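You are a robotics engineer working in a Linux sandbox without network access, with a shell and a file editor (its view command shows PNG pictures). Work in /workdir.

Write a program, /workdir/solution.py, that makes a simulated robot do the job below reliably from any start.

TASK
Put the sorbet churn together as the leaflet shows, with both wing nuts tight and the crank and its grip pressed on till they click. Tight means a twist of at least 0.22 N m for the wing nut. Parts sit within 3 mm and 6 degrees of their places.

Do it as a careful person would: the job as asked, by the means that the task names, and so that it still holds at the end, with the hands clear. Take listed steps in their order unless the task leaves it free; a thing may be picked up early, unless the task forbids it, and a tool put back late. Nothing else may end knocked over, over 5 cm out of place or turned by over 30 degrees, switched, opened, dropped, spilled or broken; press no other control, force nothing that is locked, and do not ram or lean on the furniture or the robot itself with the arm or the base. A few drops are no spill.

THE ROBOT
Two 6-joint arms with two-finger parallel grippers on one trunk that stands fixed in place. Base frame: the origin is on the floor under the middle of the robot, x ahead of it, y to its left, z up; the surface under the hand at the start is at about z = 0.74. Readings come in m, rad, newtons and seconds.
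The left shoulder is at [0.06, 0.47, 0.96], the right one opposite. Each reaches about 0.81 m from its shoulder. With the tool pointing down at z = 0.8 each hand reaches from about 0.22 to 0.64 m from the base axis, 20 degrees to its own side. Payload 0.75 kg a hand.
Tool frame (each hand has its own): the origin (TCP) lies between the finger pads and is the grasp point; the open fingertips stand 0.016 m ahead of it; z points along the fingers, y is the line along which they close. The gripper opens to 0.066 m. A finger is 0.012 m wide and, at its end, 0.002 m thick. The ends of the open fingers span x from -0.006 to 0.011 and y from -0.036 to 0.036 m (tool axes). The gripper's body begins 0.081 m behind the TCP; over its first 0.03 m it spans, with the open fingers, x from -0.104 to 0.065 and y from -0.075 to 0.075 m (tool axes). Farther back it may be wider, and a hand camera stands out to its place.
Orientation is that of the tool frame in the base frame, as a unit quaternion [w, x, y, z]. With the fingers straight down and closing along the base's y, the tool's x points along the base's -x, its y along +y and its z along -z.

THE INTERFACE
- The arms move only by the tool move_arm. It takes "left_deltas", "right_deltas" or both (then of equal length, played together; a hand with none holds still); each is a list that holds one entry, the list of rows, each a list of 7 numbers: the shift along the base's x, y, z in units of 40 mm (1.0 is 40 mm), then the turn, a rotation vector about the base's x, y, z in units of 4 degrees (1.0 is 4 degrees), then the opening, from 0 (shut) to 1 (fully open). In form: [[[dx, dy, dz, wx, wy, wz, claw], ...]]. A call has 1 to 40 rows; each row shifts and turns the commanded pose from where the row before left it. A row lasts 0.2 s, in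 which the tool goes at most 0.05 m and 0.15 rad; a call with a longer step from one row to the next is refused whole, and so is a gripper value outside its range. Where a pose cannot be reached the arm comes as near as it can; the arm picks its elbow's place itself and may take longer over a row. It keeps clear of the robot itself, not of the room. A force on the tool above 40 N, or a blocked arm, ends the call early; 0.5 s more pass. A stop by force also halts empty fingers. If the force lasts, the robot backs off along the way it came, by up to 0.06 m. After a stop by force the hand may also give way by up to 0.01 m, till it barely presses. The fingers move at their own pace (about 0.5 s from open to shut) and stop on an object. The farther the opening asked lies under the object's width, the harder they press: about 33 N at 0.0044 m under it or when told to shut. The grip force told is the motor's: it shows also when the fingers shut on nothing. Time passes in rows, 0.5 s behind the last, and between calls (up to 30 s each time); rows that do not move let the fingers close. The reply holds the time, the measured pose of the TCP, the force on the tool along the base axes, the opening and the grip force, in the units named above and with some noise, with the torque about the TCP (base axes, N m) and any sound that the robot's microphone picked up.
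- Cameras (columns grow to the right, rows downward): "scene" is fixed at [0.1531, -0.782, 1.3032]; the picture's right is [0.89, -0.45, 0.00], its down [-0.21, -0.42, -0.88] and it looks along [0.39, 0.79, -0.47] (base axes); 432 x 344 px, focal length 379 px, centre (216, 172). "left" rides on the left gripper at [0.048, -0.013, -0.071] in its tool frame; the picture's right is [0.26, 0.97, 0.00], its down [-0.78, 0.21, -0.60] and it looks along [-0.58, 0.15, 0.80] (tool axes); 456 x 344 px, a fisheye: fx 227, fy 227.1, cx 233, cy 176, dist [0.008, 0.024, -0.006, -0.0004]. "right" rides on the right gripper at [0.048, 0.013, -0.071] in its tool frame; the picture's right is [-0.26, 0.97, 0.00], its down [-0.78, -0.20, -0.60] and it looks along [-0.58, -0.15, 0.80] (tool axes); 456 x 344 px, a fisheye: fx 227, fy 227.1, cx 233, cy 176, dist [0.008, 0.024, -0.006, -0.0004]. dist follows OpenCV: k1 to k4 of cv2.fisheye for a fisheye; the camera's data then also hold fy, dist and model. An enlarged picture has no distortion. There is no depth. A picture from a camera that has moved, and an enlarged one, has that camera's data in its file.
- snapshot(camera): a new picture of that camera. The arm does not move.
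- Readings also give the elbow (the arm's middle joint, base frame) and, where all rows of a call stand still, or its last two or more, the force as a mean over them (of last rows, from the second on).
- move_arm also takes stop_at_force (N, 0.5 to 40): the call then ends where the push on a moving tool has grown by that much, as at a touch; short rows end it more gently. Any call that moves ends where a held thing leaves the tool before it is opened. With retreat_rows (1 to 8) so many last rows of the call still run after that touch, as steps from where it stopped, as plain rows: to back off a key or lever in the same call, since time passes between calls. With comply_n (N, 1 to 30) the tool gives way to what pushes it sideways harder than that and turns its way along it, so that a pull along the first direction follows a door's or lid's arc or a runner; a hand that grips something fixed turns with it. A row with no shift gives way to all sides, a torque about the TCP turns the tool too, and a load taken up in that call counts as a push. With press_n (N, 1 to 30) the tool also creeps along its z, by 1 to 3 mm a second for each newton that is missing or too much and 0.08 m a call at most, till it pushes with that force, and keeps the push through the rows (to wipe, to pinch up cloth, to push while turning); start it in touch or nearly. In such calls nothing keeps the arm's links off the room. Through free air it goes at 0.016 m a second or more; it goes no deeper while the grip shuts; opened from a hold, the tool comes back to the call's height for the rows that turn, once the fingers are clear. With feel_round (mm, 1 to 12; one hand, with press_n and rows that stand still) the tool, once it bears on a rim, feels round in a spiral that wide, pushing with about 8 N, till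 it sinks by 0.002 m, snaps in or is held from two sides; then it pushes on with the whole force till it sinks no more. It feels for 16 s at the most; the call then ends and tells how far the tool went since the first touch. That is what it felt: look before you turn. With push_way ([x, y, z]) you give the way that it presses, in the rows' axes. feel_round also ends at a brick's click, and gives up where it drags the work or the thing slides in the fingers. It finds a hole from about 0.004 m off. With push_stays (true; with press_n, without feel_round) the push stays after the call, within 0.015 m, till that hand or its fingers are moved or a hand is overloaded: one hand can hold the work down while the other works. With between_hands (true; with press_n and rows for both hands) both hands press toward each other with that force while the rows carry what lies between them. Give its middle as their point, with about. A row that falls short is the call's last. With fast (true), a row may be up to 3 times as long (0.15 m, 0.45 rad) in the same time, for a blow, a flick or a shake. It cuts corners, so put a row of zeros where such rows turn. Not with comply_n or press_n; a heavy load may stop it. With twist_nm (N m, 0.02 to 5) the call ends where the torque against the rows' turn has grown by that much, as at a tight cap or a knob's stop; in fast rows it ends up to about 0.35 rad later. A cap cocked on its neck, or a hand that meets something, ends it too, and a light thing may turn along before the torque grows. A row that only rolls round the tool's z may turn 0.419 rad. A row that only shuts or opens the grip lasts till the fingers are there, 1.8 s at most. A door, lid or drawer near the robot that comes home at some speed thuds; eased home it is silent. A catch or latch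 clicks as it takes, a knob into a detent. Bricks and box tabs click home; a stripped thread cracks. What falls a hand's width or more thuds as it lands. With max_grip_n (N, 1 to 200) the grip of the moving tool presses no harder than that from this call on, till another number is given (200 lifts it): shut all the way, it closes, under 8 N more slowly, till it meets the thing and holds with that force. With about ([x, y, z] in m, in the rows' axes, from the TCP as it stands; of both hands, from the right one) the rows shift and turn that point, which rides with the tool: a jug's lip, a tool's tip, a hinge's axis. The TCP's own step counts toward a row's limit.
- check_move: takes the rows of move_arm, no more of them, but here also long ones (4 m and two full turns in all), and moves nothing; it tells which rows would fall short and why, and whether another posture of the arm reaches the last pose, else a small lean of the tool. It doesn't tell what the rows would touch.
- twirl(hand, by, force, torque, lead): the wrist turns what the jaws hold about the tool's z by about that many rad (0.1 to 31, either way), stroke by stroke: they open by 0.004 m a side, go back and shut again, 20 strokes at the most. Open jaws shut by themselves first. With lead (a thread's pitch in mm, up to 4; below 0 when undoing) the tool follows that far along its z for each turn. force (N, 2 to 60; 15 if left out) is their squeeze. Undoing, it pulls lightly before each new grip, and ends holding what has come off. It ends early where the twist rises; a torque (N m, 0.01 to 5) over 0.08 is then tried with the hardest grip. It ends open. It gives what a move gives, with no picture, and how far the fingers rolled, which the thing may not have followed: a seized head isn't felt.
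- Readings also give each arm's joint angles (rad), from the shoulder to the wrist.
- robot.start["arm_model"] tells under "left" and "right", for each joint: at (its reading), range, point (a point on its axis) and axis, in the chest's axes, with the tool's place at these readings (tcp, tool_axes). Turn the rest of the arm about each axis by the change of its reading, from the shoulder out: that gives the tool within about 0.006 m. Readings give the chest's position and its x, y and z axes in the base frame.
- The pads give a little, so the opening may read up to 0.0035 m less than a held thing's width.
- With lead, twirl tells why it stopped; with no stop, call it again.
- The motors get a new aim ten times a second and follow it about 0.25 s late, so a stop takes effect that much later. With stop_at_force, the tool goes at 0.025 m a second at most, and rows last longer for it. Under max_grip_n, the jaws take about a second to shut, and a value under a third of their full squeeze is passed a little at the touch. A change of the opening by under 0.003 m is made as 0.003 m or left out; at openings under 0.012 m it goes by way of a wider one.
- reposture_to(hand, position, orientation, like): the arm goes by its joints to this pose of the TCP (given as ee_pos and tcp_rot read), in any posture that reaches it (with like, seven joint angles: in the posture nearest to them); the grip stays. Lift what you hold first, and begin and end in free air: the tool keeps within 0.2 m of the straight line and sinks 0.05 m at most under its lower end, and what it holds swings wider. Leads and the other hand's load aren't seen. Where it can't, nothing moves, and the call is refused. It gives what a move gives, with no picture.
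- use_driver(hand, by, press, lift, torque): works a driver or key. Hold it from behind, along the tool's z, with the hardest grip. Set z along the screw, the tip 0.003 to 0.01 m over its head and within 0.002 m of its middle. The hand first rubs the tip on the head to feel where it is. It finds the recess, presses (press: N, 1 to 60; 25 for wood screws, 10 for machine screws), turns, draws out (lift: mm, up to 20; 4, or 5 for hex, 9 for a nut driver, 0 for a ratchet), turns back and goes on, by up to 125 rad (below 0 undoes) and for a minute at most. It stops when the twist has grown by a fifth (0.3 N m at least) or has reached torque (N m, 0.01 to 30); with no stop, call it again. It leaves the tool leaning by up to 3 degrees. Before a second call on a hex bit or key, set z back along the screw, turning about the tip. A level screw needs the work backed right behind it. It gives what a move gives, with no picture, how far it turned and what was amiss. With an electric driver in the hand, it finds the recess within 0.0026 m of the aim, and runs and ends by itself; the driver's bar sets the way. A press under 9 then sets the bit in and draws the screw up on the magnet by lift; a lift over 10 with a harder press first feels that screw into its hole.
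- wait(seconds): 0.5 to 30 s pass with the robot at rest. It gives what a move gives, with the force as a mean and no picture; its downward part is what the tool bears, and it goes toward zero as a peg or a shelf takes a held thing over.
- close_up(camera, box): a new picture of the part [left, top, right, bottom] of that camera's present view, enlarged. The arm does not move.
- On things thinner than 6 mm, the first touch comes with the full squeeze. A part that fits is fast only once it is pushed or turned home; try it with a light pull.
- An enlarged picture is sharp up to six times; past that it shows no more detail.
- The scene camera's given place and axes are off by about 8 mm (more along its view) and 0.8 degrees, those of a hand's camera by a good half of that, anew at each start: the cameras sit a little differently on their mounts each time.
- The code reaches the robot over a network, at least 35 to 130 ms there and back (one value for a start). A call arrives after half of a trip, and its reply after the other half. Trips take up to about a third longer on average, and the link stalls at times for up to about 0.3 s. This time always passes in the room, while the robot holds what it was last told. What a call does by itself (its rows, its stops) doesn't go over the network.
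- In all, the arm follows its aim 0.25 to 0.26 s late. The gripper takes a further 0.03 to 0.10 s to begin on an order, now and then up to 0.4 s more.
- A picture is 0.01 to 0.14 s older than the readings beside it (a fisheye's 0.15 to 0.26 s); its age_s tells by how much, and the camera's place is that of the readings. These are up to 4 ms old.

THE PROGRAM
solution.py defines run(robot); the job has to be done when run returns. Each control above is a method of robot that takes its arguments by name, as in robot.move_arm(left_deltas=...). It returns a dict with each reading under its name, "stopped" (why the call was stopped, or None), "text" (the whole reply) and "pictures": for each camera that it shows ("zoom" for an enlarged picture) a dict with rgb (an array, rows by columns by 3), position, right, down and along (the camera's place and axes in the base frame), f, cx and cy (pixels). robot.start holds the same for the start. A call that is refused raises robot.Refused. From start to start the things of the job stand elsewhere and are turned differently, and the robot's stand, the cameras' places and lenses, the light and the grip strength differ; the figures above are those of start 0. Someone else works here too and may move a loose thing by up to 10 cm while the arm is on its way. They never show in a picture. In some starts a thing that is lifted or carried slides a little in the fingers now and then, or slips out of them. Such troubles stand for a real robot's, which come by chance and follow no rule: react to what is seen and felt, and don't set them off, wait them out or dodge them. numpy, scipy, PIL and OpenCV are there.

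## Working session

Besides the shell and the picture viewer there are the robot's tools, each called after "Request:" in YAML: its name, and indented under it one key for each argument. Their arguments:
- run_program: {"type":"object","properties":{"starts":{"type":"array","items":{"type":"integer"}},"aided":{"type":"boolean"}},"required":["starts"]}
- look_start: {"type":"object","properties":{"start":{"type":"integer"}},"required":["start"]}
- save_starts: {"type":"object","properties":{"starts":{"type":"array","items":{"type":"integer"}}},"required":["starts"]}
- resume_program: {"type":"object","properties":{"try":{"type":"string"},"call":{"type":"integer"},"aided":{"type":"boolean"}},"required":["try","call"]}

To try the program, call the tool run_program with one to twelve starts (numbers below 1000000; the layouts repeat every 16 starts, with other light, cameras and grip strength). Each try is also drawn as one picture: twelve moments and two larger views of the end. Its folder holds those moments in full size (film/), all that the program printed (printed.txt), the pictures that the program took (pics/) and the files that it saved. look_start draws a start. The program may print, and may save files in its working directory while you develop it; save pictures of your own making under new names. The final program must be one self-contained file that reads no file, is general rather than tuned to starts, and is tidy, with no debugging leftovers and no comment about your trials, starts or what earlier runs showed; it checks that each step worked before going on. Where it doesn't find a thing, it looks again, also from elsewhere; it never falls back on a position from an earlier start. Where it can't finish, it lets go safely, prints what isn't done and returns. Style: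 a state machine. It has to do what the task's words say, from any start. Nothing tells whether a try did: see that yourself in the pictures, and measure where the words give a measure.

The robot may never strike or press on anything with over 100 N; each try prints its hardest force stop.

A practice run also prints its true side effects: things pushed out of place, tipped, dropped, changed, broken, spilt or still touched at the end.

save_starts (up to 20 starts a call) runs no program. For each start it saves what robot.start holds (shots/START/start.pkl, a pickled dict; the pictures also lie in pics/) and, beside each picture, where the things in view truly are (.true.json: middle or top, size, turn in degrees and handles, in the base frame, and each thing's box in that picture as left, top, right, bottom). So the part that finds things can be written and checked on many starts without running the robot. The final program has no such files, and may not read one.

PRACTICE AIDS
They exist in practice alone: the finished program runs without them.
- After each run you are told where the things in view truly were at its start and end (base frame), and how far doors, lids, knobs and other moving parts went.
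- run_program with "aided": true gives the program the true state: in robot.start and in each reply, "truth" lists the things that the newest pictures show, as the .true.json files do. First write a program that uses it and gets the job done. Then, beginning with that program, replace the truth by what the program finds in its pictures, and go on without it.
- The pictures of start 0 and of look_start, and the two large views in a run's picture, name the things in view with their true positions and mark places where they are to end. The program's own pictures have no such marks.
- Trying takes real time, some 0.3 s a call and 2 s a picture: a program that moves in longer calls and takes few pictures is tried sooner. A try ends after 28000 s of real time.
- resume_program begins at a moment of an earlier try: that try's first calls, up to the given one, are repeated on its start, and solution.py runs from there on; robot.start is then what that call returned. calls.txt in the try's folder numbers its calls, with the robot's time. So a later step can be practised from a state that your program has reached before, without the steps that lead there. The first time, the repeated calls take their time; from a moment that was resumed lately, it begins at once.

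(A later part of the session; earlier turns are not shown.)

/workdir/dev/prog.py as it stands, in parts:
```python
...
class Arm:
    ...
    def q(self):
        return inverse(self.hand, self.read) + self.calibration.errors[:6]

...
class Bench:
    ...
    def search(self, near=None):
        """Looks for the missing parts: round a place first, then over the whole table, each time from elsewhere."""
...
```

```bash
cd /workdir; sed -n 1215,1592p runs/051_start76/log.txt | grep -v "^     miss" | sed "s/\['stops so far[^]]*\]//" | awk '/^  fit/{n++; if(n>3 && n%6) next} !/^  fit/{n=0} {print}' | cut -c1-210 | head -150
```

```text
== insert #636 cpu137
#637 t883 move r  n11 d[ -99.  -239.6   87.6] p[ 342.4 -375.8 1123.3] F[8.5, -0.2, 1.3] T-0.28 q-0.28 gap66.0 
#638 t889 move l  n23 d[   5.2 -421.1  133.9] p[ 369.2  -85.9 1065.6] F[-7.5, 10.8, -0.9] T-0.22 q-0.80 gap12.8 
#639 t890 move l {'max_grip_n': 18} n5 d[0. 0. 0.] p[ 369.5  -85.7 1065.6] F[-6.9, 10.2, -2.0] T-0.18 q-0.79 gap13.2 
#640 t892 move l {'max_grip_n': 12} n5 d[0. 0. 0.] p[ 370.   -85.6 1065.5] F[-5.4, 8.7, -2.4] T-0.14 q-0.77 gap13.2 
#641 t894 move l {'max_grip_n': 8} n5 d[0. 0. 0.] p[ 370.   -85.9 1066. ] F[-9.1, 9.4, -1.3] T0.12 q-0.78 gap13.6 
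#642 t895 move l {'max_grip_n': 6} n5 d[0. 0. 0.] p[ 370.2  -86.2 1066.2] F[-7.4, 8.4, -1.6] T0.11 q-0.78 gap13.6 
#643 t897 move l {'max_grip_n': 4} n5 d[0. 0. 0.] p[ 369.7  -86.7 1066.9] F[-6.6, 6.0, -1.1] T0.01 q-0.79 gap13.6 
#644 t898 move l {'max_grip_n': 200} n5 d[0. 0. 0.] p[ 370.9  -86.6 1067.3] F[-2.7, 5.5, -0.9] T-0.2 q-0.79 gap12.8 
#645 t900 wait r {'seconds': 0.5} n1 d[0 0 0] p[ 341.2 -375.5 1123.2] F[3.3, -1.4, 0.5] T-0.02 q-0.29 gap66.0 
  fit432 #646 dasher q0.49 d[  8.6 -26.4   0.4  -8.6  -2.9  -0.8] sd[0.7 1.1 0.2 0.6 0.3 0.4] at[ 378.8 -128.1  890.3] y30.0
  fit433 #646 dasher q0.43 d[  4.2 -15.8  -1.4  -4.8  -1.3   1. ] sd[0.8 1.4 0.1 0.7 0.3 0.7] at[ 374.4 -117.5  888.6] y20.9
  fit434 #646 dasher q0.38 d[  1.7 -17.3  -1.2  -5.5  -0.5  -2. ] sd[0.8 1.3 0.1 0.6 0.4 0.7] at[ 371.9 -119.   888.7] y39.8
#647 t902 move l  n5 d[ 0.3  1.4 25.1] p[ 370.4  -85.3 1092.4] F[-10.8, 14.4, -6.9] T0.18 q-0.81 gap12.8 
#648 t903 wait r {'seconds': 0.5} n1 d[0 0 0] p[ 341.1 -375.5 1123.3] F[3.3, -0.6, 0.1] T-0.01 q-0.29 gap66.0 
  fit435 #649 whole q0.51 d[-0.5 -2.2 -2.4 -0.4 -0.2 -0.1] sd[0.4 0.6 0.4 0.1 0.1 0.1] at[ 367.7 -101.4  736.5] y136.5
#650 t904 wait r {'seconds': 0.5} n1 d[0 0 0] p[ 341.2 -375.6 1123.5] F[4.1, -0.6, -0.8] T-0.03 q-0.29 gap66.0 
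  fit436 #651 whole q0.62 d[-0.9 -0.6  1.1  0.2  0.  -0.8] sd[0.8 1.2 1.1 0.3 0.3 0.4] at[367.3 -99.8 739.9] y135.8
  fit437 #651 dasher q0.41 d[1.1 4.5 0.3 0.9 0.3 0.5] sd[0.2 0.4 0.3 0.3 0.1 0.3] at[369.  -91.9 909.9] y17.6
  fit438 #651 dasher q0.40 d[ 1.1  3.7  0.6  0.6  0.2 10.9] sd[0.2 0.4 0.3 0.3 0.1 0.3] at[369.  -92.7 910.3] y17.0
  fit441 #651 dasher q0.22 d[1.4 5.9 0.2 1.7 0.3 2.1] sd[0.3 0.5 0.3 0.3 0.2 0.4] at[ 371.  -105.4  910.6] y8.2
  fit447 #651 dasher q0.18 d[ 1.1  9.2 -0.9  3.8 -0.6 -2.4] sd[0.3 0.5 0.3 0.3 0.2 0.5] at[ 372.4 -116.8  911.4] y3.7
  fit453 #651 dasher q0.16 d[-4.7  2.4 -0.7  1.4  0.5 -4. ] sd[0.3 0.4 0.3 0.3 0.2 0.4] at[ 368.2 -138.1  914.9] y2.1
#652 t908 move l  n1 d[-6.5 -2.1 -7.2] p[ 367.6  -88.5 1081.9] F[7.4, -8.8, 3.0] T-0.18 q-0.89 gap12.8 
  fit458 #653 whole q0.51 d[-0.6 -2.3 -2.5 -0.3 -0.2 -0.1] sd[0.3 0.5 0.4 0.1 0.1 0.1] at[ 367.7 -101.5  736.3] y136.5
#654 t910 wait r {'seconds': 0.5} n1 d[0 0 0] p[ 341.1 -375.6 1123.7] F[2.6, 0.5, 0.5] T0.0 q-0.29 gap66.0 
  fit459 #655 whole q0.00 d[0. 0. 0. 0. 0. 0.] sd[3.1 3.1 3.  0.4 0.4 0.8] at[368.2 -99.2 738.8] y136.6
  fit460 #655 whole q0.00 d[0. 0. 0. 0. 0. 0.] sd[3.1 3.1 3.  0.4 0.4 0.8] at[368.2 -99.2 738.8] y136.6
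  fit461 #655 dasher q0.43 d[ 1.1  2.   0.1  0.2 -0.2  0.1] sd[0.3 0.7 0.5 0.3 0.2 0.4] at[369.3 -96.  899.7] y16.4
#656 t911 move l  n1 d[  4.   -1.  -14.9] p[ 367.8  -89.  1076.1] F[0.8, -1.9, 3.8] T-0.2 q-0.92 gap12.8 
  fit464 #657 whole q0.51 d[-0.8 -2.4 -2.7 -0.4 -0.1 -0.1] sd[0.4 0.5 0.4 0.1 0.1 0.1] at[ 367.4 -101.6  736.1] y136.5
#658 t912 wait r {'seconds': 0.5} n1 d[0 0 0] p[ 341.1 -375.6 1123.7] F[2.3, -0.5, -0.8] T0.01 q-0.29 gap66.0 
  fit465 #659 whole q0.00 d[0. 0. 0. 0. 0. 0.] sd[3.1 3.1 3.  0.4 0.4 0.8] at[368.2 -99.2 738.8] y136.6
  fit466 #659 whole q0.00 d[0. 0. 0. 0. 0. 0.] sd[3.1 3.1 3.  0.4 0.4 0.8] at[368.2 -99.2 738.8] y136.6
  fit467 #659 dasher q0.48 d[-1.2  0.6 -0.8 -0.1  0.  -0.5] sd[0.3 0.6 0.5 0.3 0.2 0.4] at[367.6 -97.5 893.4] y16.4
#660 t914 move l  n1 d[-1.3 -4.1  8.6] p[ 369.1  -91.3 1078.8] F[-12.4, 14.4, -5.5] T0.18 q-0.88 gap12.8 
#661 t914 move l  n1 d[-1.9  2.7  4.8] p[ 369.1  -91.3 1075.3] F[9.4, -12.9, 2.8] T-0.23 q-0.90 gap12.8 
#662 t915 move l  n1 d[-1.2  2.4 10.3] p[ 367.8  -91.  1076.3] F[7.3, -11.6, -2.7] T0.19 q-0.90 gap12.8 
#663 t916 move l  n1 d[ 2.8 -0.   6.8] p[ 367.8  -91.3 1079.2] F[2.3, -3.3, -6.7] T-0.03 q-0.89 gap12.8 
#664 t917 move l  n1 d[ 0.8  1.2 -5.5] p[ 369.6  -90.6 1080.3] F[7.7, -9.9, -3.0] T0.05 q-0.90 gap12.8 
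#665 t918 move l  n1 d[-3.3 -1.8 -7.6] p[ 368.   -89.4 1078.6] F[4.1, -4.2, -2.3] T0.08 q-0.89 gap12.8 
#666 t918 move l  n1 d[ 3.3 -2.9 -7.7] p[ 366.4  -90.4 1079.5] F[-9.6, 11.6, -4.7] T-0.11 q-0.90 gap12.8 
#667 t919 move l  n1 d[ 2.6 -0.4 -0.2] p[ 368.3  -91.4 1080.8] F[-7.7, 11.3, -2.3] T-0.26 q-0.90 gap12.8 
#668 t920 move l  n1 d[ 0.2  1.1 -3.2] p[ 369.2  -90.9 1077.8] F[-11.9, 14.2, -5.6] T0.21 q-0.90 gap12.8 
#669 t921 move l  n1 d[ -2.7   0.5 -17.1] p[ 370.6  -89.2 1062.5] F[3.0, -3.3, 3.5] T-0.16 q-0.93 gap12.8 
#670 t922 move l  n1 d[-1.5 -1.2 -4.2] p[ 368.5  -89.9 1060. ] F[1.9, -2.3, 3.7] T-0.23 q-0.95 gap12.8 
#671 t922 move l  n1 d[ 0.6 -0.5 -1.1] p[ 368.9  -90.6 1058.3] F[1.8, -1.5, 3.9] T-0.22 q-0.95 gap12.8 
#672 t923 move l  n1 d[ 1.9  1.3 -5.4] p[ 368.3  -90.7 1054.9] F[0.3, -0.7, 4.0] T-0.21 q-0.97 gap12.8 
#673 t924 move l  n1 d[ 0.9  0.6 -9.1] p[ 370.5  -90.2 1051.8] F[3.1, -1.3, 6.9] T-0.26 q-0.98 gap12.8 
#674 t925 move l  n1 d[-4.2 -1.2 -5.4] p[ 370.8  -90.2 1051.4] F[1.0, 0.0, 5.8] T0.14 q-0.98 gap12.8 
#675 t926 move l  n1 d[-1.5  0.1 -4.9] p[ 367.9  -91.4 1050.6] F[-0.4, 3.2, 6.6] T0.26 q-0.97 gap13.2 
#676 t942 move l {'press_n': 10, 'push_way': [0, 0, -1], 'feel_round': 4} n5 d[0. 0. 0.] p[ 358.7  -94.6 1048.1] F[10.0, -8.6, 14.6] T-0.16 q-0.98 gap13.2 ['the left tool went since the first touch: [-0.0086, -
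#677 t943 move l  n2 d[0. 0. 7.] p[ 357.3  -93.7 1048.2] F[-0.6, 3.5, 6.8] T0.27 q-0.98 gap13.2 
#678 t944 move l  n2 d[0.  0.  3.9] p[ 355.2  -93.6 1048.8] F[-1.3, 5.0, 4.6] T0.29 q-0.97 gap12.8 
#679 t945 move l  n2 d[ 17.6   5.1 -15.7] p[ 370.7  -90.5 1043.1] F[8.0, -5.9, 15.8] T-0.29 q-1.00 gap13.6 
#680 t962 move l {'press_n': 10, 'push_way': [0, 0, -1], 'feel_round': 4} n5 d[0. 0. 0.] p[ 379.9  -94.3 1038.6] F[-7.2, 9.2, 8.5] T0.12 q-0.96 gap14.4 ['the left tool went since the first touch: [0.0087, -0.00
#681 t963 move l  n2 d[0.  0.  4.6] p[ 379.5  -94.5 1038.9] F[-6.7, 10.5, 5.1] T0.24 q-0.95 gap14.4 
#682 t964 move l  n2 d[0.  0.  3.2] p[ 378.5  -94.8 1039.1] F[-7.4, 10.4, 3.5] T0.22 q-0.95 gap14.4 
  TROUBLE insert the dasher does not go in
== recover #682 cpu143
#683 t966 move l  n7 d[ 1.2 -4.8 58.8] p[ 377.9 -100.4 1081. ] F[-12.6, 15.9, -6.6] T0.12 q-0.77 gap12.8 
#684 t968 move l  n5 d[-0.8  9.7 55.8] p[ 380.7  -95.8 1115.7] F[7.6, -9.8, -2.3] T-0.16 q-0.73 gap12.8 
#685 t969 wait r {'seconds': 0.5} n1 d[0 0 0] p[ 340.5 -375.5 1124.7] F[-0.2, 0.1, 0.7] T0.01 q-0.29 gap66.0 
  fit470 #686 dasher q0.19 d[-4.2  3.6  0.3  2.2  0.9  0.9] sd[0.3 0.7 0.3 0.4 0.1 0.5] at[ 373.3 -100.1  932.8] y19.9
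  fit471 #686 dasher q0.25 d[-0.3 -9.3 -2.2 -2.2 -0.4  6.4] sd[0.2 0.4 0.3 0.3 0.1 0.3] at[ 377.3 -113.   930.3] y14.3
  fit472 #686 dasher q0.20 d[-5.   1.4  3.7  0.6  1.1 -1.7] sd[0.3 0.6 0.2 0.4 0.1 0.4] at[ 372.5 -102.3  936.3] y28.3
  fit475 #686 dasher q0.17 d[-5.4  2.4  3.5  1.1  0.9 -5.5] sd[0.3 0.6 0.2 0.4 0.2 0.4] at[ 374.1 -116.2  936.4] y24.5
  fit481 #686 dasher q0.21 d[-2.   9.2  1.5  3.3 -0.6 -4.7] sd[0.2 0.5 0.3 0.3 0.1 0.4] at[ 379.4 -124.2  936.1] y25.1
  fit487 #686 dasher q0.12 d[ 4.8  1.1  0.6  0.2 -2.1  0.5] sd[0.3 0.4 0.5 0.3 0.2 0.4] at[ 388.1 -146.9  938.2] y29.7
  fit493 #686 dasher q0.12 d[ 6.1  1.9  1.   1.2 -2.6 -0.2] sd[0.3 0.4 0.4 0.2 0.2 0.3] at[ 391.3 -160.3  942.9] y28.5
  fit499 #686 dasher q0.12 d[ 2.4  1.7 -2.1  0.4 -1.8 -0.7] sd[0.3 0.4 0.4 0.2 0.2 0.3] at[ 389.6 -174.4  945.3] y27.2
  fit505 #686 dasher q0.10 d[ 3.8  0.8 -2.8  0.4 -1.3 -0.1] sd[0.3 0.4 0.5 0.3 0.3 0.4] at[ 392.8 -188.6  951.3] y27.0
  fit511 #686 dasher q0.11 d[-0.6 -4.   0.9 -1.1 -1.1 -1.9] sd[0.4 0.4 0.5 0.3 0.3 0.3] at[ 390.2 -206.1  962.9] y23.9
== insert #686 cpu146
#687 t972 move l  n1 d[-15.3   3.6 -27.5] p[ 366.3  -91.5 1093.3] F[14.0, -19.7, 2.6] T-0.15 q-0.84 gap12.8 
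  fit515 #688 whole q0.51 d[-1.7 -2.4 -4.  -0.4  0.  -0.1] sd[0.4 0.5 0.4 0.1 0.2 0.2] at[ 366.5 -101.6  734.9] y136.6
#689 t973 wait r {'seconds': 0.5} n1 d[0 0 0] p[ 340.5 -375.5 1124.7] F[0.5, 0.1, 0.9] T-0.02 q-0.29 gap66.0 
  fit516 #690 whole q0.00 d[-0.8 -0.7  0.2  0.  -0.  -0.1] sd[2.6 2.8 2.9 0.4 0.4 0.8] at[367.4 -99.9 739.1] y136.5
  fit517 #690 whole q0.00 d[-0.3 -0.3  0.1  0.  -0.  -0.1] sd[2.9 3.  3.  0.4 0.4 0.8] at[367.9 -99.5 738.9] y136.6
  fit518 #690 dasher q0.43 d[ 1.1 -1.7  5.9 -1.   0.2 -3.8] sd[0.3 0.7 0.5 0.4 0.2 0.5] at[367.1 -99.9 916.2] y12.7
#691 t975 move l  n2 d[  1.2  -0.9 -17.1] p[ 365.9  -91.4 1076.9] F[13.4, -16.9, 0.7] T-0.16 q-0.79 gap12.8 
  fit521 #692 whole q0.49 d[-1.7 -2.4 -3.9 -0.3 -0.  -0. ] sd[0.4 0.5 0.4 0.1 0.1 0.1] at[ 366.5 -101.6  735. ] y136.6
#693 t976 wait r {'seconds': 0.5} n1 d[0 0 0] p[ 340.5 -375.5 1124.7] F[0.2, -0.1, 0.1] T-0.02 q-0.29 gap66.0 
  fit522 #694 whole q0.09 d[-1.5 -1.7  0.8 -0.  -0.  -0.3] sd[1.8 2.4 2.2 0.4 0.4 0.7] at[ 366.7 -100.9  739.6] y136.3
  fit523 #694 whole q0.07 d[-1.5 -1.7  0.8 -0.  -0.  -0.3] sd[1.8 2.4 2.2 0.4 0.4 0.7] at[ 366.7 -100.9  739.6] y136.3
  fit524 #694 dasher q0.42 d[-1.3  1.8 -1.4  0.2  0.2 -0.9] sd[0.3 0.7 0.5 0.3 0.2 0.5] at[366.1 -96.5 898.8] y15.4
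  fit527 #694 dasher q0.42 d[-3.4 16.3 -1.9  5.   0.9 -0.9] sd[0.3 0.7 0.5 0.3 0.2 0.5] at[366.1 -96.4 898.6] y15.4
  fit533 #694 dasher q0.27 d[-6.9  5.7 -0.7  1.9  1.6 -3.9] sd[0.3 0.9 0.5 0.5 0.2 0.6] at[ 364.7 -121.3  901.4] y12.3
  fit539 #694 dasher q0.21 d[-7.7 15.  -3.1  4.4  3.1  2. ] sd[0.4 0.9 0.5 0.5 0.2 0.6] at[ 366.  -126.   901.8] y18.2
#695 t980 move l  n1 d[  2.1  -4.8 -16.8] p[ 367.1  -92.7 1075.4] F[4.1, -4.9, 2.1] T-0.19 q-0.75 gap12.8 
#696 t980 move l  n1 d[ 0.4 -3.  -1.9] p[ 367.2  -93.9 1073.8] F[-9.0, 14.7, -5.4] T0.21 q-0.74 gap12.8 
#697 t981 move l  n1 d[ 2.   1.2 -0.1] p[ 367.   -93.9 1073.6] F[-9.9, 14.4, -4.5] T0.18 q-0.74 gap12.8 
  fit545 #698 whole q0.49 d[-1.6 -2.7 -3.9 -0.4 -0.  -0.1] sd[0.4 0.5 0.4 0.1 0.1 0.1] at[ 366.6 -101.9  734.9] y136.5
#699 t982 wait r {'seconds': 0.5} n1 d[0 0 0] p[ 340.5 -375.5 1124.7] F[0.3, 0.0, -0.5] T0.03 q-0.29 gap66.0 
  fit546 #700 whole q0.06 d[-1.9 -0.8 -0.6  0.  -0.  -0.3] sd[1.9 2.5 2.  0.4 0.4 0.7] at[ 366.3 -100.   738.3] y136.3
  fit547 #700 whole q0.07 d[-1.7 -1.  -0.4  0.  -0.  -0.3] sd[1.9 2.5 2.  0.4 0.4 0.7] at[ 366.5 -100.2  738.4] y136.3
  fit548 #700 dasher q0.45 d[ 1.4 -0.2 -0.2  0.2 -0.3 -0.3] sd[0.3 0.7 0.5 0.3 0.2 0.4] at[370.2 -98.9 895.2] y16.7
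#701 t984 move l  n1 d[-2.2  4.2  3.4] p[ 367.2  -92.2 1073.6] F[2.1, -5.6, 0.1] T0.12 q-0.78 gap12.8 
#702 t985 move l  n1 d[-3.8 -0.9  7.3] p[ 365.5  -92.4 1069.9] F[10.9, -16.4, 2.2] T-0.21 q-0.78 gap12.8 
#703 t986 move l  n1 d[0.9 0.3 5.8] p[ 365.6  -93.2 1071.7] F[9.4, -13.9, -1.3] T-0.12 q-0.78 gap12.8 
#704 t986 move l  n1 d[3.6 1.3 6.1] p[ 367.1  -93.7 1075.5] F[1.4, -2.9, -8.6] T0.13 q-0.77 gap12.8 
#705 t987 move l  n1 d[-2.   2.3 -6.9] p[ 367.   -91.4 1074.7] F[12.1, -17.5, 0.7] T0.2 q-0.77 gap12.8 
#706 t988 move l  n1 d[-2.7 -4.2 -6.5] p[ 363.4  -92.8 1073.6] F[4.6, -7.3, -0.9] T-0.17 q-0.76 gap12.8 
#707 t989 move l  n1 d[ 7.5 -1.  -5.7] p[ 367.6  -91.4 1076.1] F[-9.4, 12.0, -3.8] T-0.12 q-0.78 gap12.8 
#708 t990 move l  n1 d[-3.5 -1.7 -5.5] p[ 367.7  -93.2 1075.4] F[-3.9, 5.7, -0.2] T0.17 q-0.79 gap12.8 
#709 t990 move l  n1 d[-1.6  2.  -1.9] p[ 366.1  -92.7 1072. ] F[1.6, -0.9, 0.8] T0.18 q-0.77 gap12.8 
#710 t991 move l  n1 d[  3.5   1.3 -14.4] p[ 366.1  -91.2 1059.8] F[0.7, -2.1, 3.1] T-0.16 q-0.81 gap12.8 
#711 t992 move l  n1 d[ 0.6 -1.  -5.3] p[ 367.6  -91.8 1055.1] F[1.2, -1.8, 3.5] T-0.17 q-0.83 gap12.8 
#712 t993 move l  n1 d[-2.  -0.9 -6.6] p[ 367.6  -91.6 1048.3] F[1.3, -1.6, 4.3] T-0.23 q-0.85 gap12.8 
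#713 t994 move l  n1 d[-0.3 -0.2 -6.9] p[ 366.9  -92.1 1046.6] F[0.6, -0.5, 5.9] T-0.07 q-0.87 gap12.8 
#714 t994 move l  n1 d[ 0.6  0.5 -5.2] p[ 368.8  -91.8 1046.2] F[3.5, -0.9, 9.7] T-0.25 q-0.85 gap12.8 
#715 t995 move l  n1 d[-1.5 -0.  -4.8] p[ 369.3  -92.  1045.9] F[5.5, -4.0, 9.5] T-0.14 q-0.85 gap12.8 
#716 t1012 move l {'press_n': 10, 'push_way': [0, 0, -1], 'feel_round': 4} n5 d[0. 0. 0.] p[ 372.  -90. 1038.] F[-5.8, 9.1, 9.1] T-0.02 q-0.86 gap14.0 ['the left tool went since the first touch: [0.0028, 0.0016
#717 t1013 move l  n2 d[0.  0.  4.8] p[ 372.   -90.2 1038.1] F[-7.3, 10.3, 5.4] T0.17 q-0.85 gap14.0 
#718 t1014 move l  n2 d[0.  0.  3.4] p[ 372.   -90.  1038.8] F[-7.3, 10.5, 3.7] T0.22 q-0.85 gap14.0 
#719 t1015 move l  n1 d[ -4.7  -1.7 -10.2] p[ 370.6  -91.6 1038.9] F[0.8, 0.5, 12.3] T-0.02 q-0.88 gap14.0 
#720 t1032 move l {'press_n': 10, 'push_way': [0, 0, -1], 'feel_round': 4} n5 d[0. 0. 0.] p[ 378.6  -87.  1032.9] F[8.3, -6.7, 10.3] T0.1 q-0.91 gap15.2 ['the left tool went since the first touch: [0.0079, 0.00
#721 t1032 move l  n2 d[0.  0.  5.3] p[ 376.8  -86.3 1033.7] F[1.8, 0.9, 6.9] T0.21 q-0.89 gap14.8 
#722 t1033 move l  n2 d[0. 0. 4.] p[ 376.   -86.  1033.7] F[-0.2, 3.9, 4.9] T0.17 q-0.89 gap14.8 
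  TROUBLE insert the dasher does not go in
== recover #722 cpu150
#723 t1035 move l  n7 d[-2.2 -0.1 95.9] p[ 363.9  -92.6 1105.3] F[-5.3, 5.8, -8.0] T0.11 q-0.72 gap12.8 
#724 t1036 wait r {'seconds': 0.5} n1 d[0 0 0] p[ 340.4 -375.5 1124.9] F[-0.8, -0.2, -0.4] T-0.02 q-0.29 gap66.0 
  fit551 #725 dasher q0.27 d[-7.5  1.4  5.1  0.9  1.3 -4.7] sd[0.7 1.7 0.3 0.8 0.3 0.6] at[363.9 -92.5 932. ] y10.3
  fit552 #725 dasher q0.26 d[-8.4  2.9  5.3  1.4  1.4  5.2] sd[0.7 1.6 0.3 0.7 0.3 0.6] at[363.  -91.1 932.3] y9.1
  fit553 #725 dasher q0.22 d[-8.3  3.7  5.2  1.4  1.4  4. ] sd[0.6 1.4 0.3 0.7 0.3 0.7] at[363.2 -90.2 932.1] y29.9
  fit556 #725 dasher q0.25 d[-10.3  -2.1  -0.6  -0.4   2.5   2.8] sd[0.6 1.7 0.3 0.9 0.3 0.6] at[ 363.1 -110.6  926.3] y28.7
  fit562 #725 dasher q0.30 d[-4.4 -6.3  1.4 -1.  -0.8 -6.7] sd[0.4 1.  0.4 0.6 0.2 0.5] at[ 371.  -129.3  929.5] y19.0
  fit568 #725 dasher q0.31 d[-6.   8.4 -0.6  4.  -0.7 -7. ] sd[0.4 0.9 0.4 0.6 0.2 0.5] at[ 371.2 -128.9  929.9] y18.5
  fit574 #725 dasher q0.22 d[-2.5  7.3  0.2  2.9 -0.2  0.6] sd[0.4 0.9 0.4 0.6 0.3 0.5] at[ 376.4 -144.   934.5] y25.6
  fit580 #725 dasher q0.13 d[ 3.3  5.5 -0.   2.8 -1.2 -0.3] sd[0.4 0.5 0.4 0.4 0.3 0.5] at[ 384.  -159.5  939.3] y24.2
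  fit586 #725 dasher q0.15 d[-2.2  3.8 -1.9  1.3 -0.3 -1.6] sd[0.4 0.5 0.5 0.3 0.3 0.4] at[ 380.  -174.5  943.6] y22.1
  fit592 #725 dasher q0.13 d[-0.2  0.2 -2.4  0.8 -1.1 -1.3] sd[0.4 0.4 0.5 0.3 0.3 0.4] at[ 383.4 -190.7  950.3] y21.5
== insert #725 cpu153
#726 t1041 move l  n2 d[  5.3  -0.1 -37.6] p[ 368.1  -90.3 1078.8] F[-10.7, 16.9, -7.8] T0.09 q-0.50 gap12.8 
  fit596 #727 whole q0.51 d[-2.2 -2.5 -4.1 -0.4  0.1 -0. ] sd[0.4 0.5 0.4 0.1 0.1 0.1] at[ 366.1 -101.7  734.7] y136.6
#728 t1042 wait r {'seconds': 0.5} n1 d[0 0 0] p[ 340.4 -375.5 1124.9] F[0.3, 0.2, -0.1] T0.0 q-0.29 gap66.0 
  fit597 #729 whole q0.41 d[-0.4 -2.4 -0.2 -0.   0.  -0.2] sd[1.2 1.7 1.6 0.4 0.4 0.5] at[ 367.8 -101.6  738.7] y136.4
  fit598 #729 dasher q0.42 d[-0.4  5.2  0.   1.7  0.6 -1.5] sd[0.3 0.5 0.4 0.3 0.2 0.4] at[367.  -92.7 906.1] y15.4
  fit599 #729 dasher q0.42 d[-0.3  5.3 -0.   1.8  0.5  8.9] sd[0.3 0.5 0.4 0.3 0.2 0.4] at[367.1 -92.5 906. ] y14.8
#730 t1044 move l  n1 d[-4.9  4.9 12.4] p[ 366.1  -88.5 1076.9] F[11.2, -18.3, 3.4] T-0.06 q-0.51 gap12.8 
#731 t1044 move l  n1 d[  3.2  -2.4 -20.2] p[ 365.5  -89.2 1075.7] F[0.3, -0.9, 4.5] T-0.1 q-0.52 gap12.8 
#732 t1045 move l  n1 d[ 2.5 -0.9 -0.5] p[ 367.1  -88.7 1069.4] F[-10.3, 13.4, -6.0] T0.15 q-0.52 gap12.8 
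#733 t1046 move l  n1 d[-4.  -0.9 13.4] p[ 365.9  -90.5 1070.6] F[0.4, 0.2, -3.0] T-0.13 q-0.52 gap12.8 
  fit601 #734 whole q0.50 d[-2.  -2.6 -4.1 -0.4  0.1 -0.1] sd[0.4 0.5 0.4 0.1 0.1 0.1] at[ 366.2 -101.8  734.7] y136.6
#735 t1048 wait r {'seconds': 0.5} n1 d[0 0 0] p[ 340.4 -375.5 1124.9] F[0.7, -0.4, -0.4] T-0.04 q-0.29 gap66.0 
  fit602 #736 whole q0.33 d[-0.6 -2.2  0.1  0.   0.  -0.2] sd[1.3 1.8 1.6 0.4 0.4 0.6] at[ 367.6 -101.4  738.9] y136.4
  fit603 #736 whole q0.33 d[-0.6 -2.2  0.1  0.   0.  -0.2] sd[1.3 1.8 1.6 0.4 0.4 0.6] at[ 367.6 -101.5  738.9] y136.4
  fit604 #736 dasher q0.43 d[ 1.   0.2  0.4 -0.1  0.1 -0.7] sd[0.2 0.5 0.4 0.3 0.2 0.3] at[369.4 -99.1 898.8] y15.9
#737 t1049 move l  n1 d[-2.2  3.6  1.5] p[ 365.6  -89.6 1069.8] F[11.8, -18.0, 1.0] T-0.03 q-0.50 gap12.8 
```

```bash
cd /workdir; grep -h TROUBLE runs/04[56]_start*/log.txt runs/051_start*/log.txt | sort | uniq -c | sort -rn; for f in runs/04[56]_start*/log.txt runs/051_start*/log.txt; do python3 - $f <<'E'
import sys,re
L=open(sys.argv[1]).read().split('\n')
i=[k for k,l in enumerate(L) if l.startswith('== pick dasher')][-1:]
if i:
    j=[k for k,l in enumerate(L) if k>i[0] and l.startswith(('== let_go','== recover'))][0]
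    seg=L[i[0]:j]
    print(sys.argv[1][5:16],[re.search(r'q(\S+)',l).group(1) for l in seg if ' whole ' in l], 'feel' if any('feel_round' in l for l in seg) else '')
E
done
```

```text
     20   TROUBLE check the pack is beside its place
      9   TROUBLE recover the pack is not where it was
      8   TROUBLE choose no hand can move the crank
      7   TROUBLE pick the pack has slipped out of the fingers
      7   TROUBLE pick the fingers did not get the pack
      6   TROUBLE choose the crank is not to be found
      4   TROUBLE insert the nut does not sit in the fingers as it should
      4   TROUBLE insert the dasher does not sit in the fingers as it should
      3   TROUBLE pick the lid is not where it was
      3   TROUBLE pick the can is not where it was
      3   TROUBLE pick the bridge is not where it was
      3   TROUBLE check the grip is beside its place
      2   TROUBLE recover the tub is not where it was
      2   TROUBLE recover the can is not where it was
      2   TROUBLE insert the pack has slipped out of the fingers
      2   TROUBLE insert the pack cannot be brought to its place as it is held
      2   TROUBLE insert the dasher does not go in
      2   TROUBLE click the grip has missed its seat
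      1   TROUBLE set_down the grip is not where it was
      1   TROUBLE screw the nut is not where it was
      1   TROUBLE recover the lid is not where it was
      1   TROUBLE recover the crank is not where it was
      1   TROUBLE recover the crank is not to be found
      1   TROUBLE pick the pack is not where it was
      1   TROUBLE pick the lid has slipped out of the fingers
      1   TROUBLE pick the fingers did not get the grip
      1   TROUBLE pick the dasher is not where it was
      1   TROUBLE pick the crank has slipped out of the fingers
      1   TROUBLE pick the can has slipped out of the fingers
      1   TROUBLE insert the can has slipped out of the fingers
      1   TROUBLE draw_tub the tub has slipped out of the fingers
      1   TROUBLE draw_tub the left arm stopped: stopped in row 3 (left hand): the force on the tool passed its limit at 40 N (the readings are from after the stop); the commanded pose is now the measured one
      1   TROUBLE check the crank is not where it was
045_start35 ['0.56', '0.45', '0.54', '0.55', '0.55', '0.55'] 
045_start41 ['0.54', '0.52', '0.54', '0.41', '0.56', '0.52'] 
045_start42 ['0.56', '0.28', '0.28', '0.57', '0.56', '0.57', '0.58'] 
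045_start43 ['0.49', '0.17', '0.20'] 
045_start48 ['0.54', '0.27', '0.27', '0.53', '0.00', '0.00', '0.55', '0.00', '0.00'] 
045_start49 ['0.57', '0.41', '0.57', '0.20', '0.29', '0.57', '0.38', '0.39'] 
045_start50 ['0.52', '0.25', '0.25', '0.53', '0.24', '0.26'] 
045_start53 ['0.53', '0.51', '0.53', '0.52', '0.55', '0.51'] 
045_start60 ['0.56', '0.67', '0.56', '0.60', '0.56', '0.55'] 
045_start61 ['0.55', '0.54', '0.54', '0.58'] 
045_start62 ['0.56', '0.39', '0.39', '0.55', '0.52', '0.55', '0.50'] 
045_start63 ['0.57', '0.62', '0.56', '0.58'] 
046_start64 ['0.54', '0.58', '0.54', '0.56', '0.55', '0.55'] 
046_start65 ['0.56', '0.58', '0.56', '0.26', '0.33', '0.54', '0.26', '0.26'] 
046_start67 ['0.54', '0.53', '0.56', '0.57'] 
046_start68 ['0.53', '0.61', '0.53', '0.60'] 
046_start69 ['0.58', '0.53', '0.58', '0.59'] 
046_start70 ['0.55', '0.46', '0.54', '0.58'] 
046_start71 ['0.55', '0.58', '0.53', '0.56'] 
046_start72 ['0.59', '0.37', '0.36', '0.59', '0.47'] 
046_start73 ['0.55', '0.19', '0.19', '0.55', '0.16', '0.16', '0.55', '0.13', '0.13'] 
046_start74 ['0.53', '0.42', '0.54', '0.52'] 
046_start75 ['0.54', '0.27', '0.30', '0.55', '0.45', '0.56', '0.42'] 
051_start76 ['0.51', '0.62', '0.51', '0.00', '0.00', '0.51', '0.00', '0.00'] feel
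051_start77 ['0.55', '0.32', '0.32', '0.53', '0.58', '0.57', '0.07', '0.08'] 
051_start78 ['0.55', '0.57', '0.56', '0.53'] 
051_start79 ['0.57', '0.22', '0.22', '0.58', '0.51', '0.57', '0.57'] 
051_start80 ['0.53', '0.54', '0.52', '0.57', '0.52', '0.52'] 
051_start81 ['0.53', '0.53', '0.50', '0.51'] 
051_start82 ['0.57', '0.57', '0.57', '0.56', '0.55', '0.57'] 
051_start83 ['0.53', '0.62', '0.53', '0.58'] 
051_start84 ['0.55', '0.40', '0.30', '0.53', '0.17', '0.13', '0.54', '0.34', '0.27'] 
051_start85 ['0.56', '0.58', '0.55', '0.55'] 
051_start86 ['0.49', '0.14', '0.14', '0.53', '0.09', '0.09', '0.51', '0.18', '0.19'] 
051_start87 ['0.52', '0.63', '0.53', '0.58', '0.52', '0.60'] 
```

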